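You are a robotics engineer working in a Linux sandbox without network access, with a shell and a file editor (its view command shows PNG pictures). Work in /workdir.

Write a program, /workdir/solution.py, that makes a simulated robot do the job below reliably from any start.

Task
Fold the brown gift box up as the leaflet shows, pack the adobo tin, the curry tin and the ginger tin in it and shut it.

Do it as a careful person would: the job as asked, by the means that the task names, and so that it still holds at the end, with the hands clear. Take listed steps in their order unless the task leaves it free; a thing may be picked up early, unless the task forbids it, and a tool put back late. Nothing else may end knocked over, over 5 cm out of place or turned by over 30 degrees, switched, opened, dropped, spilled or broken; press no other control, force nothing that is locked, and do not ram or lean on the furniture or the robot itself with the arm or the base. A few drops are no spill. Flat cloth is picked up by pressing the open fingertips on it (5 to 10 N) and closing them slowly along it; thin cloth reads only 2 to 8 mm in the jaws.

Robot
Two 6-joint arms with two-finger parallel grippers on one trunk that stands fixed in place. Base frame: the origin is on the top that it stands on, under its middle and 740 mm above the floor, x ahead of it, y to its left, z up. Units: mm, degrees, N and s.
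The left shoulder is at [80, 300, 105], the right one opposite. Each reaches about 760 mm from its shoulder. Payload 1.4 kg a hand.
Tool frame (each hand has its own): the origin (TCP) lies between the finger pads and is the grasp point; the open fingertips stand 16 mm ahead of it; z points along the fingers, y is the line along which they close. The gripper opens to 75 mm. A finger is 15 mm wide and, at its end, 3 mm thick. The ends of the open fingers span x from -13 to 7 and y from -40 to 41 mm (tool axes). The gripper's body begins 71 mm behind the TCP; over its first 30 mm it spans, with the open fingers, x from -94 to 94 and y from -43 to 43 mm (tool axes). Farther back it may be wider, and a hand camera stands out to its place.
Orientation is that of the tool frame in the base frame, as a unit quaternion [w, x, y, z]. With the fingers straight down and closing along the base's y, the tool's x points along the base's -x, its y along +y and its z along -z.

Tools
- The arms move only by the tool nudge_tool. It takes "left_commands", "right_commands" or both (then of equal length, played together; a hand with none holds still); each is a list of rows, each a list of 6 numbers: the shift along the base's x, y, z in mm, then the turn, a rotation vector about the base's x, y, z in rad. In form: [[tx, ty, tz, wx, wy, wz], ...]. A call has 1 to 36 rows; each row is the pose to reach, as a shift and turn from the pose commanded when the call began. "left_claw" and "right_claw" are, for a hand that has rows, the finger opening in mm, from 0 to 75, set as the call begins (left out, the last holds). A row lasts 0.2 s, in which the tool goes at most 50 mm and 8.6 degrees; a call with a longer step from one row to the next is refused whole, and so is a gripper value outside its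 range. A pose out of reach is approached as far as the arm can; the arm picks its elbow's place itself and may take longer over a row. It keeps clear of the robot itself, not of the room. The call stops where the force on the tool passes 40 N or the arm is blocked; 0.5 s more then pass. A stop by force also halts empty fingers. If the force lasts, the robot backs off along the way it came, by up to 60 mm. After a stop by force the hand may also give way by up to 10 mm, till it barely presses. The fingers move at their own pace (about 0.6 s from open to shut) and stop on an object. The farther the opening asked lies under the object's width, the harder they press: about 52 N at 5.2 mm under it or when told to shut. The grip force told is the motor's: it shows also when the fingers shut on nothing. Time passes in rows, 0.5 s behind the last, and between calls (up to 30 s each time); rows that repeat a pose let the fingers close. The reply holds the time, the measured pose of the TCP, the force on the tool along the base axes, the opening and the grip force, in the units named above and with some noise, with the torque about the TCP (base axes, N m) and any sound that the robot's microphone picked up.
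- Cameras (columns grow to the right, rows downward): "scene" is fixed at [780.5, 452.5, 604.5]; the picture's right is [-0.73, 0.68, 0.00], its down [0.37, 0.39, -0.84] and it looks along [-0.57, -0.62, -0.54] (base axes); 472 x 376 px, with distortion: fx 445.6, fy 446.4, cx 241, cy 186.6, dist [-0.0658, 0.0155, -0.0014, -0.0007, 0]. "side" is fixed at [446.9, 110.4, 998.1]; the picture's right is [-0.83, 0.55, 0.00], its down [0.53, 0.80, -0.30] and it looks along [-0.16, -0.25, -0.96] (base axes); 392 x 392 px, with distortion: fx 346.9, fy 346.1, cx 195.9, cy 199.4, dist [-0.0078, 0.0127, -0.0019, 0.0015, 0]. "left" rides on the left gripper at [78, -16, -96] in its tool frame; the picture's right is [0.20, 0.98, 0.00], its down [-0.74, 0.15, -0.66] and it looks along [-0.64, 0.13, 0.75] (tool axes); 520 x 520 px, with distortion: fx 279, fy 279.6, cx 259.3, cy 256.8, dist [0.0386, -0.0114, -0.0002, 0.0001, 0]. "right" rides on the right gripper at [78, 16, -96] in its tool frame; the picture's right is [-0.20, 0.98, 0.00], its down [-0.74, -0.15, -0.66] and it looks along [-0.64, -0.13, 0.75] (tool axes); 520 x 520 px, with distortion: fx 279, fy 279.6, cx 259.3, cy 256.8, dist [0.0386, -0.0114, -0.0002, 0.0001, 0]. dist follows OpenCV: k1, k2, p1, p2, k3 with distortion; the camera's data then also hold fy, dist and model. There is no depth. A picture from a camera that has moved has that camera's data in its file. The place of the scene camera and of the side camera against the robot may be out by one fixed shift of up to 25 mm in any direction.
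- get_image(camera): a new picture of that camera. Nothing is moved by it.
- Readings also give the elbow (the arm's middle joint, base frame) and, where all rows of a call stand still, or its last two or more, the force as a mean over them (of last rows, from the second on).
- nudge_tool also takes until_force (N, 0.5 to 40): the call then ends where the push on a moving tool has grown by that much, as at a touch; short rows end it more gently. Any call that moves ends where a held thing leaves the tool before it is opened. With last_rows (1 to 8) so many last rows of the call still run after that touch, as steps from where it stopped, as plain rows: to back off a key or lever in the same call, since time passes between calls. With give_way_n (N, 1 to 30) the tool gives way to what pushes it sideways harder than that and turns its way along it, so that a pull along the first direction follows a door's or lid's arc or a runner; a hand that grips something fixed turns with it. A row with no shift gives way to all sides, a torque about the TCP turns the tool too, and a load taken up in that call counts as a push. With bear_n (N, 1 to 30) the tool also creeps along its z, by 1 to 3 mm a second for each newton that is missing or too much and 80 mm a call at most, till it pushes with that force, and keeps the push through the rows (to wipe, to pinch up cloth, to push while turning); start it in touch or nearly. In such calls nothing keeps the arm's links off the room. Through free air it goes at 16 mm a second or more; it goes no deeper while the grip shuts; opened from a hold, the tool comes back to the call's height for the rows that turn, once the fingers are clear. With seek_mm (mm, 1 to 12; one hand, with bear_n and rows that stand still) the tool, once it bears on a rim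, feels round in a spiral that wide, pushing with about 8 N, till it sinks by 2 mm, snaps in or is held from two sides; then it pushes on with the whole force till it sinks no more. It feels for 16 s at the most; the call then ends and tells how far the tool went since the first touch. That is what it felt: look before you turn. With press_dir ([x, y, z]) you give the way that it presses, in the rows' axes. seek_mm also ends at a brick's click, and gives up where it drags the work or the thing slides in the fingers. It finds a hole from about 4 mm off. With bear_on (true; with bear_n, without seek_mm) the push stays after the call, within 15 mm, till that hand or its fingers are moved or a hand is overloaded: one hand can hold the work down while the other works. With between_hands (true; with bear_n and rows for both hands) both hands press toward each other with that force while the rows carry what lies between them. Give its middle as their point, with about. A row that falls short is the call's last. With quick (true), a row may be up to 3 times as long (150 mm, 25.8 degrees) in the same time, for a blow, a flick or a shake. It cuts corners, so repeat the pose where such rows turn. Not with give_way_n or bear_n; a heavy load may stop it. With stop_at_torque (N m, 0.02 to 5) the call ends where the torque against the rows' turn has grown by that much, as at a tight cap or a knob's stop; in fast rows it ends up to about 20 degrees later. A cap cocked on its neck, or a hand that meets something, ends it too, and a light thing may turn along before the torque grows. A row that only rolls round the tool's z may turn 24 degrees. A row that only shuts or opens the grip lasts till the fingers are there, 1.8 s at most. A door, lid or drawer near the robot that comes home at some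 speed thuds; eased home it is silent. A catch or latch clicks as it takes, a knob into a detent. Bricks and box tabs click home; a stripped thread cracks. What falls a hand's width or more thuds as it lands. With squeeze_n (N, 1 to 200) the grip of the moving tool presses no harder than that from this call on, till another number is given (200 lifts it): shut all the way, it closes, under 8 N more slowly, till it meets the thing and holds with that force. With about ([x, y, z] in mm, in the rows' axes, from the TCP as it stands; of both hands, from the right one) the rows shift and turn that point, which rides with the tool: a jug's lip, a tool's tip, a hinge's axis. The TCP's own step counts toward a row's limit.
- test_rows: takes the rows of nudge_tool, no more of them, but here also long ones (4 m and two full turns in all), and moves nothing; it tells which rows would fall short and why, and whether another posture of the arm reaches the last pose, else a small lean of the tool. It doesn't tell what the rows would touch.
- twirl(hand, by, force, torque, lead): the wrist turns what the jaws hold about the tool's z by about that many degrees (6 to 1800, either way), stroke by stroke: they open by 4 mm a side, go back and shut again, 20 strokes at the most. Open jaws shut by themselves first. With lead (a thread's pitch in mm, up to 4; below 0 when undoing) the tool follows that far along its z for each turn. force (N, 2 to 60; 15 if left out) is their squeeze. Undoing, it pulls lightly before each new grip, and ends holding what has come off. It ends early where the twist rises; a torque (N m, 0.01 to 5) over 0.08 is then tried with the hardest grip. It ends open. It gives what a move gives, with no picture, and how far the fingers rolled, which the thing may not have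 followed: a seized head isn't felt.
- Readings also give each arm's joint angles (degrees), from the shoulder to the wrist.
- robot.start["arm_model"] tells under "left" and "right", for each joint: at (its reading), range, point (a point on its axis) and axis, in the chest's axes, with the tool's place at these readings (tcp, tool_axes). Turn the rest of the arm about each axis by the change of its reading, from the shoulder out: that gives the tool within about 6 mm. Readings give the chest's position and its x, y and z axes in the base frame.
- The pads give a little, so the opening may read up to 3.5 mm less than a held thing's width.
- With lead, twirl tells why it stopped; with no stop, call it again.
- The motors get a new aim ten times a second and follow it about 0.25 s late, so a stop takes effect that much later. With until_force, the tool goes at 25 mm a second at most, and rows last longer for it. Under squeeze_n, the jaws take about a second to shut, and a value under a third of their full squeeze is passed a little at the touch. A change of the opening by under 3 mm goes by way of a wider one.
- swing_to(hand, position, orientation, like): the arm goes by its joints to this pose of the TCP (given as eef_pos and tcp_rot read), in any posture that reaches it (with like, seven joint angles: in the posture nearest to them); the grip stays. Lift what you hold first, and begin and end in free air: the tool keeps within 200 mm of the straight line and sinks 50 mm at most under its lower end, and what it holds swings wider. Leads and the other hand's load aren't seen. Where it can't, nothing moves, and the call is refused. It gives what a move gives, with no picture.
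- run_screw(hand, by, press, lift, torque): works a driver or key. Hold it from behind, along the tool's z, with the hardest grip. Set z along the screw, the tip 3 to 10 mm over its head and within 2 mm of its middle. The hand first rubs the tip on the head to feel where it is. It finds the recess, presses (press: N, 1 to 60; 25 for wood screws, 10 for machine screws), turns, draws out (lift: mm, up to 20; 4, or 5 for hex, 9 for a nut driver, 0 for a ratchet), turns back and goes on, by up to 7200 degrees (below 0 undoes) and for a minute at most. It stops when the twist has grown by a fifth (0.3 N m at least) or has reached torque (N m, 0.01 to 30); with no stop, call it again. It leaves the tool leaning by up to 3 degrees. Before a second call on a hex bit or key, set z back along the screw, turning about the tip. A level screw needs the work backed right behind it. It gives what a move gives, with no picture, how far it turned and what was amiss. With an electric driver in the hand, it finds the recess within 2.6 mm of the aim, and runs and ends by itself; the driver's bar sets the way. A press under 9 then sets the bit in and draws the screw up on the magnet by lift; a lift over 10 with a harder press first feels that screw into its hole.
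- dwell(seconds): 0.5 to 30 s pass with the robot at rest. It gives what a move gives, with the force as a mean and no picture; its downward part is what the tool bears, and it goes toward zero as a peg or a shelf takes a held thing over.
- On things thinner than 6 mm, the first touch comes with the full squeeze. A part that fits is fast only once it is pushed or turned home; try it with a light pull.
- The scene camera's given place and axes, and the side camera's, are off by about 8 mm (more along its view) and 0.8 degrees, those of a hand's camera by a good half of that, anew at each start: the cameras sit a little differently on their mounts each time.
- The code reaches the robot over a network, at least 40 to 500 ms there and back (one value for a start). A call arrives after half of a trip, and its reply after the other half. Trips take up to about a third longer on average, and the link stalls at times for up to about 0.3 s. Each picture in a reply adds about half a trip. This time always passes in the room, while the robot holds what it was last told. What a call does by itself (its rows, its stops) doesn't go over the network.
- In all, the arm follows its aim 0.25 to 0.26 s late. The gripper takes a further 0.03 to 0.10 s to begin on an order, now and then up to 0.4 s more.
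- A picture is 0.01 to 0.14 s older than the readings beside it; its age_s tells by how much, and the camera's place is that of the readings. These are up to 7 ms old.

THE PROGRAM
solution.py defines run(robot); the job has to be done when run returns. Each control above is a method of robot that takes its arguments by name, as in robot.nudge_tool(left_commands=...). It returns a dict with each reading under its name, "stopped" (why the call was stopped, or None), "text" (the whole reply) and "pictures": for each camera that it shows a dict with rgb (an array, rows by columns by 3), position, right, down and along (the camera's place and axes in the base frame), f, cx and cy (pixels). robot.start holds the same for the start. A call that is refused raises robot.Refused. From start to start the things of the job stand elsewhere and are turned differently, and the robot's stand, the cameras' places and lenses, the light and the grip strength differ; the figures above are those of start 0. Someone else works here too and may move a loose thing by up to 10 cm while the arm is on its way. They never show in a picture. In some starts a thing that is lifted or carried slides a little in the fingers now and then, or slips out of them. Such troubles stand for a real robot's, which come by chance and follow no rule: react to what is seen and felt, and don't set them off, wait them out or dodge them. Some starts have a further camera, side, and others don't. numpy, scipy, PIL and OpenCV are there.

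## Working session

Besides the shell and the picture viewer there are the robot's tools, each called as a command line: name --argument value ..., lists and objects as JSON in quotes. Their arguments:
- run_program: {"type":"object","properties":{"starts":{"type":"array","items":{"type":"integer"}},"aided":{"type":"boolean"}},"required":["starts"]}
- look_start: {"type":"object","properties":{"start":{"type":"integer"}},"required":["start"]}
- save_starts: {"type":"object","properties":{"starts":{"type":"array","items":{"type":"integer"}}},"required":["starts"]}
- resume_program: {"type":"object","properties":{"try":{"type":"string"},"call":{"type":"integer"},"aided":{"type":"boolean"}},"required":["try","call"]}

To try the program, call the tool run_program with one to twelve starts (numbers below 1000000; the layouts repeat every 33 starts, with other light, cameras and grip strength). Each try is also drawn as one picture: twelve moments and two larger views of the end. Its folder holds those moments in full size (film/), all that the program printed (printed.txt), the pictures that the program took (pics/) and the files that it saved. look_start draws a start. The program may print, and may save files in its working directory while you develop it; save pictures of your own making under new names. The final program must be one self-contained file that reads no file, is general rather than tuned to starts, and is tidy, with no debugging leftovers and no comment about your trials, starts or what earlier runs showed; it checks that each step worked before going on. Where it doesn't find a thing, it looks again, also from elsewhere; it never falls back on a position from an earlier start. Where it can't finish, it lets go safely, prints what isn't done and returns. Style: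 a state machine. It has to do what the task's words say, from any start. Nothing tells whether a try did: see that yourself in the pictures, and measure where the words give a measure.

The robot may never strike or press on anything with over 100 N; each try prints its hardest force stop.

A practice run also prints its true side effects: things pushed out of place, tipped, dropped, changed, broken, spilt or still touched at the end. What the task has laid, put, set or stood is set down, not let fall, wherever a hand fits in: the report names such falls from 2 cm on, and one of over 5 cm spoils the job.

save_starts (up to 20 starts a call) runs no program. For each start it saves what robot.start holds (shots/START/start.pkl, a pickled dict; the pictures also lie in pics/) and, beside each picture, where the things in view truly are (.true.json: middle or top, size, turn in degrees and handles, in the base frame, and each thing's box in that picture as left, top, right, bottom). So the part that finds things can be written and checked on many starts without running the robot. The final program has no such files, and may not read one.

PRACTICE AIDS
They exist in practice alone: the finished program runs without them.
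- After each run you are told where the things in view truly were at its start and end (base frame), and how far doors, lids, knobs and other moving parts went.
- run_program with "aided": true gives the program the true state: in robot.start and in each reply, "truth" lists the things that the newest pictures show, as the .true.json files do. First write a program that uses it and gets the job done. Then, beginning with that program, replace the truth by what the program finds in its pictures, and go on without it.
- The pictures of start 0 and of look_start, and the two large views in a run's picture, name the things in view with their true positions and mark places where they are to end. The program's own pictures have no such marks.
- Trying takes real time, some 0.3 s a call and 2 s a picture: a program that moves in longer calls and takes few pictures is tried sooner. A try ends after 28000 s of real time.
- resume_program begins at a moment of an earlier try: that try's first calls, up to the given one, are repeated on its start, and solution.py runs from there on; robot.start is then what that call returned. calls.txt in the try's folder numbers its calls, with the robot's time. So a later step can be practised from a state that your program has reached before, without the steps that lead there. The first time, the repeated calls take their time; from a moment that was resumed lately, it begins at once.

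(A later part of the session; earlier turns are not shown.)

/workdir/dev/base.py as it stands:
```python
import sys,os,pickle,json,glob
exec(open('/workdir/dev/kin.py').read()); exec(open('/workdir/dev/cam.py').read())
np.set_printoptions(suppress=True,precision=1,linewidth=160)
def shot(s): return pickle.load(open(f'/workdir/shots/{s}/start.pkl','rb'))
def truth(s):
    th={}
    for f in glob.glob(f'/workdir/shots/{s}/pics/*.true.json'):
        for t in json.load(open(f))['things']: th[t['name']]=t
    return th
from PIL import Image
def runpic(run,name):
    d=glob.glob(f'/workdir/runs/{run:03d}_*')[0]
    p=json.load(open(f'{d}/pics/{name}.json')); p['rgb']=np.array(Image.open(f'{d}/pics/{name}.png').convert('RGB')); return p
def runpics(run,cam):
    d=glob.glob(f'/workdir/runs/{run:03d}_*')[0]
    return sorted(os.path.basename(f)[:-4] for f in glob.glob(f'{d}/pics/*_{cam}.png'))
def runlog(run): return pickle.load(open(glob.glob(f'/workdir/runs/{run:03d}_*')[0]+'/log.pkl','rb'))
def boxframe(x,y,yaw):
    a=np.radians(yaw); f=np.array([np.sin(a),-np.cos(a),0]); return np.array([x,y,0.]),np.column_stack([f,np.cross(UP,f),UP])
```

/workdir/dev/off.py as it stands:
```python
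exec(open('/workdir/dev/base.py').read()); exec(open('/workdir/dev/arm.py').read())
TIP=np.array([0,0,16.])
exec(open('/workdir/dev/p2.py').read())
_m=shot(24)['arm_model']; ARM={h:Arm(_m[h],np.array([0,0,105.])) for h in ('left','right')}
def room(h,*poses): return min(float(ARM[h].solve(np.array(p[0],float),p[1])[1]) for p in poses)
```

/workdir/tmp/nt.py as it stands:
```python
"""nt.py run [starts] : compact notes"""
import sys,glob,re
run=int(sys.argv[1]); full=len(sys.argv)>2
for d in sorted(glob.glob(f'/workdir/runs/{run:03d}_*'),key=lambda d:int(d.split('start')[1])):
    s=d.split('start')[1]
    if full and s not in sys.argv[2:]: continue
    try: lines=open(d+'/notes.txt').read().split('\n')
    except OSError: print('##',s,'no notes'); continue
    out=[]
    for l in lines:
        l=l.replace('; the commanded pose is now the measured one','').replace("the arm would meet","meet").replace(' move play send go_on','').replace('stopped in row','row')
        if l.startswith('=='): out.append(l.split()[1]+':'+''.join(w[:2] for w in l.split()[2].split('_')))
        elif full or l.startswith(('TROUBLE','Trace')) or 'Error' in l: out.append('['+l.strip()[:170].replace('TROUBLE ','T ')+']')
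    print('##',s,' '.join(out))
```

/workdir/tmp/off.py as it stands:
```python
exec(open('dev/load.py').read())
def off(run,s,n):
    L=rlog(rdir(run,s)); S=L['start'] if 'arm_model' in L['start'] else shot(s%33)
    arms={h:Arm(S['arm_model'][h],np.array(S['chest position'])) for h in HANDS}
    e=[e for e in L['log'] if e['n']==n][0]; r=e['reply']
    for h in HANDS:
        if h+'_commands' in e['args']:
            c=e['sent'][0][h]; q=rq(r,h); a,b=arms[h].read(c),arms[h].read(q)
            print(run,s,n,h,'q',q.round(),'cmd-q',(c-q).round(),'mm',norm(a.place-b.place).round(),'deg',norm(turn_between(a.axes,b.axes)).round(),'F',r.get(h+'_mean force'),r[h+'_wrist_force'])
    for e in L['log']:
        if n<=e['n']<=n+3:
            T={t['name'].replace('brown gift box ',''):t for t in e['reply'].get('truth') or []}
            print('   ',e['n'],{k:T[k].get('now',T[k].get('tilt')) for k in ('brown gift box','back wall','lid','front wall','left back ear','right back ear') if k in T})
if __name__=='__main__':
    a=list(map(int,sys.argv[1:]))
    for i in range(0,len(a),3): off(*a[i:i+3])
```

```bash
cd /workdir; export OMP_NUM_THREADS=1; python3 tmp/off.py 91 2 115 91 7 110 91 4 112 91 22 113 91 1 122 2>&1 | grep -v "^    "; ls runs/091_start2/film; grep -E "^(11[4-9]) " runs/091_start2/calls.txt;  ls runs/091_start7/film; grep -E "^(109|11[0-4]) " runs/091_start7/calls.txt
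```

```text
## 1 0:su 32:drtoed [station [ 323. -248.  110.] room 25] [44 L 345,-250,110 e-3,0,0] [station [ 323. -247.  110.] room 25] [56 L 319,-244,111 e-2,-0,-0] [station [ 322. -244.  111.] room 25] 56:liea [station [ 364. -163.   87.] room -2] [72 L 355,-157,89 e-2,-0,0 lfe=48/49] 72:befr [87 L 335,-152,90 e-2,0,-1 fr=29/30] 87:turo [station [ 280. -225.  -89.] room 20] [103 L 275,-227,271 e-2,0,0 fr=89/91] 103:raba [117 L 277,-242,274 e-4,3,-2 fr=50/54 ba=91/88 li=-14/7] 117:crba [STOP 122 row 21 (left hand): the arm was blocked] [T row 21 (left hand): the arm was blocked @ crease_back perform] [140 L 284,-242,274 e-2,1,0 ba=68 li=23/23] [T the crease 'back' stands at only 68 degrees @ crease_back confirm] 140:re [146 L 284,-242,274 e-2,1,0 ba=68/68] 146:crba [STOP 158 row 27 (left hand): the arm was blocked] [T row 27 (left hand): the arm was blocked @ crease_back perform] [unseen b lbe rbe] [unseen b lbe rbe] [unseen b lbe rbe] [180 L 272,-242,278 e-16,-92,-15 t9 ba=85/74 li=-10/47 lbe=-20/-1 lw=-9/-1 rbe=-20/-1] 180:foea [station [ 305. -255.  -92.] room 25] [unseen lbe] [unseen lbe] [unseen lbe] [203 L 304,-256,269 e-3,-0,0 fr=87/89 ba=98/68 lbe=-30/-1] [unseen b lfe lbe] [unseen b lfe lbe] [unseen b] [224 L 305,-256,268 e-3,1,-0 ba=68/52 lfe=100/96 lbe=80/41] [T the crease 'left back ear' stands at only 80 degrees @ fold_ears confirm] 224:re [unseen b l f lbe lw rbe rw] [unseen b l f lbe lw rw] [unseen b l f lbe lw rw] [237 L 328,-263,276 e-3,-0,-1 fr=51/54 ba=59/56 li=16/45 lbe=66/41 rbe=-7 rw=34/1] 237:foea [station [ 305. -255.  -92.] room 25] [252 L 306,-253,269 e-2,1,0 fr=87/89 fl=6 lbe=45/41 lw=16/-0] [unseen b lfe lbe] [unseen b lfe lbe] [unseen b lfe lbe] [273 L 307,-254,268 e-3,0,0 ba=72/53 li=22/44 lbe=99 rw=28/1] 273:rosi [STOP 282 row 6 (left hand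): the force on the tool passed its limit at 40 N (the readings are from after the stop); the commanded] [T row 6 (left hand): the force on the tool passed its limit at 40 N (the readings are from after the stop); the commanded pose is now the mea @ roll_side raise_side] 282:re [unseen l f lbe lw rfe rw] [unseen l f lbe lw rw] [298 L 326,-262,276 e-3,-0,-0 fr=53/54 ba=65 li=44/42 lbe=46/42 lw=5/-0 ri=-7/0] 298:foea [station [ 305. -255.  -92.] room 25] [314 L 307,-255,269 e-2,1,-0 fr=88/89 ba=66/66 lbe=41] [331 L 310,-256,267 e-2,2,-0 ba=57/58 lbe=86/86] 331:rosi [T the left hand has not got the doubled side wall @ roll_side sink_tabs check_grip] []
## 2 0:su 33:drtoed [station [ 319. -179.  121.] room 25] [45 L 332,-171,125 e12,-2,-1] [station [ 313. -159.  125.] room 25] 45:liea [station [ 347. -134.   88.] room 5] [61 L 346,-123,90 e11,-2,-1 lfe=47/49] 61:befr [unseen lfe] [unseen lfe] [80 L 318,-128,84 e11,-4,-1 fr=31/30] 80:turo [station [ 350. -200.  -73.] room 25] [96 L 349,-204,287 e12,-3,-0 fr=90/90] 96:raba [110 L 354,-214,289 e12,-1,-1 fr=56/54 ba=86/88 li=9/7] 110:crba [unseen lbe rbe] [unseen rbe] [unseen rbe] [135 L 348,-217,292 e11,-2,-0 ba=88/69 li=1/28 rw=-7/1] 135:foea [station [ 305. -255.  -92.] room 25] [unseen lbe] [unseen lbe] [unseen lbe] [154 L 315,-256,271 e20,-2,2 fr=81/89 lbe=-11/-1] [unseen b lbe] [unseen lbe] [unseen lbe] [175 L 310,-258,268 e13,-3,-0 ba=78/56 lfe=92/89 lbe=95/92] 175:rosi [T the left hand has not got the doubled side wall @ roll_side sink_tabs check_grip] 206:re [unseen lbe lw rfe rw] [unseen lbe] [unseen lbe] [222 L 314,-268,270 e12,-2,-0 fr=54/54 li=21/26 lfe=80/85 lo=45/52 lt=44/14 li=44/73] 222:rosi [station [ 305. -255.  -92.] room 25] [unseen lbe] [239 L 307,-255,269 e11,-0,-0 fr=86/89 ba=68/65 li=27/28 lfe=87/86 lbe=90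 lt=50/14] [T the left hand has not got the doubled side wall @ roll_side sink_tabs check_grip] 266:re [278 L 321,-254,274 e12,-2,-1 fr=53/54] 278:rosi [station [ 305. -255.  -92.] room 25] [293 L 304,-254,269 e10,-1,0 fr=86/89] [T the left hand has not got the doubled side wall @ roll_side sink_tabs check_grip] 320:re [unseen rfe] [334 L 328,-279,277 e11,-1,-0 fr=54/54 fl=-5 lfe=82/81 li=37/73] 334:rosi [station [ 305. -255.  -92.] room 25] [349 L 306,-256,269 e11,-0,-0 fr=87/89 lbe=96] [T the left hand has not got the doubled side wall @ roll_side sink_tabs check_grip] []
## 4 0:su 32:drtoed [station [ 322. -110.   61.] room 25] [44 L 324,-108,61 e12,0,-0] [station [ 322. -108.   61.] room 25] 44:liea [station [ 314. -124.   94.] room 25] [61 L 324,-144,93 e12,-0,-0 rfe=48/48] 61:befr [76 L 306,-159,93 e11,0,-1 fr=29/31] 76:turo [station [ 330. -206.  -79.] room 25] [93 L 324,-212,281 e12,-0,-0 fr=89/91] 93:raba [107 L 330,-221,283 e11,1,-0 fr=55/54 ba=88/90 li=7/6] 107:crba [STOP 112 row 21 (left hand): the arm was blocked] [T row 21 (left hand): the arm was blocked @ crease_back perform] [unseen rbe] [unseen rbe] [unseen rbe] [134 L 332,-221,282 e70,-121,17 fr=35/36 ba=98/91 li=8/12 lbe=-35/-34 lw=-7/-0 rfe=49/38 rbe=-20/-34] 134:foea [!! 140 meet the robot's body; short by 11.0 mm and 1.0 degrees)] [!! 141 meet the robot's body; short by 36.0 mm and 6.0 degrees)] [T an arm fell short of its aim @ fold_ears present_side hold_front take do approach travel follow play send go_on] 141:re [T the place [ 199. -234.  162.] is out of reach @ recover let_go release move line reach] [150 L 273,-99,264 e12,1,-1 ba=88/89 rfe=39/38 rbe=-32/-34 ro=5/0 ri=-11/-0] 150:foea [!! 152  meet the robot's body; short by 9.0 mm and 5.0 degrees)] [!! 153 meet the robot's body; short by 13.0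 mm and 6.0 degrees)] [T an arm fell short of its aim @ fold_ears present_side hold_front take do approach travel follow play send go_on] 153:re [162 L 273,-99,265 e12,1,-0] 162:foea [!! 164 meet the robot's body; short by 15.0 mm and 5.0 degrees)] [T an arm fell short of its aim @ fold_ears present_side hold_front take do approach travel follow play send go_on] 164:re [173 L 274,-100,265 e13,0,-0] 173:foea [!! 175  meet the robot's body; short by 4.0 mm and 8.0 degrees)] [T an arm fell short of its aim @ fold_ears present_side hold_front take do approach travel follow play send go_on] []
## 7 0:su 32:drtoed [station [ 330. -216.  107.] room 25] [44 L 342,-211,108 e-2,-4,-1] [station [ 328. -215.  108.] room 25] 44:liea [station [ 216. -268.   91.] room -4] [60 L 221,-261,93 e-2,-2,-1 lfe=50/50] 60:befr [!! 71 meet the robot's body; short by 22.0 mm and 0.0 degrees)] [T an arm fell short of its aim @ bend_front release] [75 L 213,-249,92 e-2,-3,-1 fr=30/31] 75:turo [station [ 297. -215.  -85.] room 21] [91 L 296,-211,275 e-1,-4,-1 fr=88/89] 91:raba [105 L 289,-217,275 e-1,-2,-1 t2 fr=53/55 ba=85/87 li=11/7] 105:crba [unseen b lbe rbe] [unseen b lbe rbe] [unseen b lbe rbe] [130 L 278,-222,279 e-1,-4,-1 ba=72/67 li=-2/28 lw=6/-0 rbe=-10/-1] [T the crease 'back' stands at only 72 degrees @ crease_back confirm] 130:re [136 L 278,-221,279 e-1,-3,-1 ba=66 li=29/28] 136:crba [!! 148 meet the robot's body; short by 13.0 mm and 7.0 degrees)] [T an arm fell short of its aim @ crease_back perform] [!! 150 meet the robot's body; short by 36.0 mm and 7.0 degrees)] [T an arm fell short of its aim @ crease_back] 150:re [!! 154  meet the robot's body; short by 7.0 mm and 2.0 degrees)] [!! 157 meet the robot's body; short by 14.0 mm and 3.0 degrees)] [unseen f b l f lfe lbe lo li lw rfe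 rbe ro ri rw] [unseen f b l f lfe lbe lo li lw rfe rbe ro ri rw] [unseen f b l f lfe lbe lo li lw rfe rbe ro ri rw] [168 L 281,-214,281 e19,-13,-8 t1] 168:crba [!! 184 meet the robot's body; short by 10.0 mm and 4.0 degrees)] [!! 185 meet the robot's body; short by 21.0 mm and 6.0 degrees)] [T an arm fell short of its aim @ crease_back perform] [STOP 186 row 7 (right hand): the force on the tool passed its limit at 48 N (the readings are from after the stop); the commande] [T row 7 (right hand): the force on the tool passed its limit at 48 N (the readings are from after the stop); the commanded pose is now the me @ crease_back perform] 186:re [unseen lw rbe rw] [unseen lw rw] [unseen lw rw] [203 L 207,-192,281 e0,-2,2 t1 fr=45/46 ba=116/97 li=26/37 lfe=13/17 lbe=-9/-1 lw=-3/-1 rfe=-8 ri=-10 rw=-19] 203:crba [!! 210 meet the robot's body; short by 17.0 mm and 5.0 degrees)] [T an arm fell short of its aim @ crease_back take do approach travel follow play send go_on] []
## 22 0:su 33:drtoed [station [ 352. -266.  101.] room 18] [45 L 360,-264,106 e10,0,-1] [station [ 341. -265.  106.] room 13] 45:liea [station [ 364. -201.   80.] room -5] [61 L 355,-205,82 e10,-0,-0 lfe=49/49] 61:befr [76 L 326,-202,76 e11,0,-0 fr=30/30] 76:turo [station [ 360. -281.  -71.] room 11] [92 L 354,-285,289 e10,-1,-1 fr=90/91] 92:raba [unseen f] [108 L 364,-295,293 e11,0,-0 fr=56/54 ba=87/88 li=4/7] 108:crba [STOP 113 row 22 (left hand): the arm was blocked] [T row 22 (left hand): the arm was blocked @ crease_back perform] [131 L 370,-293,291 e10,1,0 ba=81 lfe=48/44] 131:foea [station [ 221. -298.  -89.] room 12] [unseen lbe] [148 L 225,-300,271 e9,1,-0 fr=88/88 ba=81/76 lbe=-5/-1] [165 L 224,-299,271 e9,1,-0 ba=67/67 lfe=91/90 lbe=98/97] 165:rosi [STOP 174 row 5 (left hand): the force on the tool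 passed its limit at 40 N (the readings are from after the stop); the commanded] [T row 5 (left hand): the force on the tool passed its limit at 40 N (the readings are from after the stop); the commanded pose is now the mea @ roll_side raise_side] 174:re [T the place [ 162. -409.  109.] is out of reach @ recover let_go release move line reach] [186 L 245,-307,278 e10,1,-0 fr=53/54 ba=75/75] 186:rosi [station [ 248. -273.  -78.] room 8] [201 L 250,-278,282 e11,1,-0 fr=87/89] [STOP 218 row 4 (left hand): the held thing left the tool] [!! 222  meet the robot's body; short by 3.0 mm and 1.0 degrees)] [!! 223 meet the robot's body; short by 32.0 mm and 5.0 degrees)] [T an arm fell short of its aim @ roll_side sink_tabs perform] 223:re [unseen f b l f lfe lbe lo li lw rfe rbe ro ri] [!! 236 6 at its end (1 is at the shoulder); short by 22.0 mm and 6.0 degrees)] [T an arm fell short of its aim @ recover locate inspect visit follow play send go_on] 236:re [unseen lfe lbe] [unseen lbe] [unseen lbe] [249 L 220,-248,282 e10,1,-1 fr=54/56 lbe=102/90 lo=52/52 lt=42/30 li=58/68] 249:rosi [!! 251 meet the robot's body; short by 12.0 mm and 7.0 degrees)] [T an arm fell short of its aim @ roll_side present_side hold_front take do approach travel follow play send go_on] []
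91 2 115 left q [ 79.  38. 137. -81. 123. -78.] cmd-q [-34. -28. -21.  74. -57.  64.] mm 113.0 deg 79.0 F [5.31, 9.41, 27.56] [4.1, 9.4, 28.1]
91 7 110 left q [ 80.  32. 148. -87. 109. -81.] cmd-q [-34. -21. -35.  80. -53.  59.] mm 130.0 deg 76.0 F [7.98, 4.17, 30.42] [7.4, 5.6, 31.1]
91 4 112 left q [ 80.  38. 140. -82. 114. -80.] cmd-q [-34. -26. -27.  76. -53.  62.] mm 136.0 deg 79.0 F [4.57, -1.76, 17.38] [1.6, -1.2, 1.9]
91 22 113 left q [ 83.  44. 111. -60. 128. -77.] cmd-q [-30. -21. -11.  55. -52.  65.] mm 130.0 deg 75.0 F [-3.41, 9.49, 26.03] [-0.2, -1.3, 4.1]
91 1 122 left q [ 81.  29. 145. -81. 108. -72.] cmd-q [-32. -16. -33.  74. -53.  52.] mm 116.0 deg 71.0 F [7.77, -0.18, 22.02] [1.6, -1.8, 4.0]
00_0s.png
01_54s.png
02_88s.png
03_125s.png
04_180s.png
05_302s.png
06_405s.png
07_545s.png
08_602s.png
09_691s.png
10_771s.png
11_880s.png
114 235.8 s nudge_tool
115 240.8 s nudge_tool
116 271.4 s dwell
117 302.0 s dwell
118 332.6 s dwell
119 336.6 s nudge_tool
00_0s.png
01_46s.png
02_74s.png
03_102s.png
04_132s.png
05_162s.png
06_211s.png
07_271s.png
08_390s.png
09_469s.png
10_499s.png
11_552s.png
109 234.9 s nudge_tool
110 240.2 s nudge_tool
111 270.8 s dwell
112 301.5 s dwell
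113 332.1 s dwell
114 336.0 s nudge_tool
```

```bash
cd /workdir; ls; ls src dev tmp bak | head -150; wc -l src/*; mv tmp/nt.py tmp/notes.py
```

```text
bak
dev
pics
runs
shots
solution.py
src
start0
tmp
bak:
src_1400
src_1500
src_1545
src_1610

dev:
all.py
arm.py
b.sh
base.py
box.py
cam.py
clash.py
debug.py
dry.py
e1.py
e10.py
e11.py
e12.py
e13.py
e14.py
e15.py
e16.py
e17.py
e18.py
e19.py
e2.py
e20.py
e21.py
e22.py
e23.py
e24.py
e25.py
e26.py
e27.py
e28.py
e29.py
e3.py
e30.py
e31.py
e32.py
e33.py
e34.py
e35.py
e36.py
e37.py
e38.py
e39.py
e4.py
e40.py
e41.py
e42.py
e43.py
e44.py
e45.py
e46.py
e5.py
e6.py
e7.py
e8.py
e9.py
ed.py
fake.py
kin.py
load.py
mk.sh
mont.py
off.py
out.sh
p1.py
p2.py
p3.py
pr.sh
rs.py
rs.sh
scan.py
x1.py
xlib.py

src:
a_geometry.py
b_arm.py
c_box.py
d_world.py
e_body.py
f_aims.py
g_worker.py
h_job.py

tmp:
a.png
an1.py
an2.py
an3.py
b.png
band.py
c1.py
cal.pkl
cal2.pkl
cb.py
cmp.py
dry.py
dryall.sh
e1.py
edge.pkl
edges.pkl
fit0.pkl
fit0.py
fit1.pkl
fit1.py
fit2.py
free.py
go.py
ko.py
ko2.py
lag.npy
lag.py
lay.py
m4.py
m_scene0.png
m_scene1.png
m_side0.png
m_side1.png
nt.py
o1
o2
off.py
pk.py
pp.py
reach.py
s1.py
s10.py
s11.py
s12.py
s13.py
s2.py
s3.py
s4.py
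s5.py
s6.py
s7.py
s8.py
s9.py
sc.py
snap.py
st.py
st2.py
stiff.py
t1.py
   147 src/a_geometry.py
   151 src/b_arm.py
   125 src/c_box.py
   455 src/d_world.py
   232 src/e_body.py
   240 src/f_aims.py
   232 src/g_worker.py
   594 src/h_job.py
  2176 total
```

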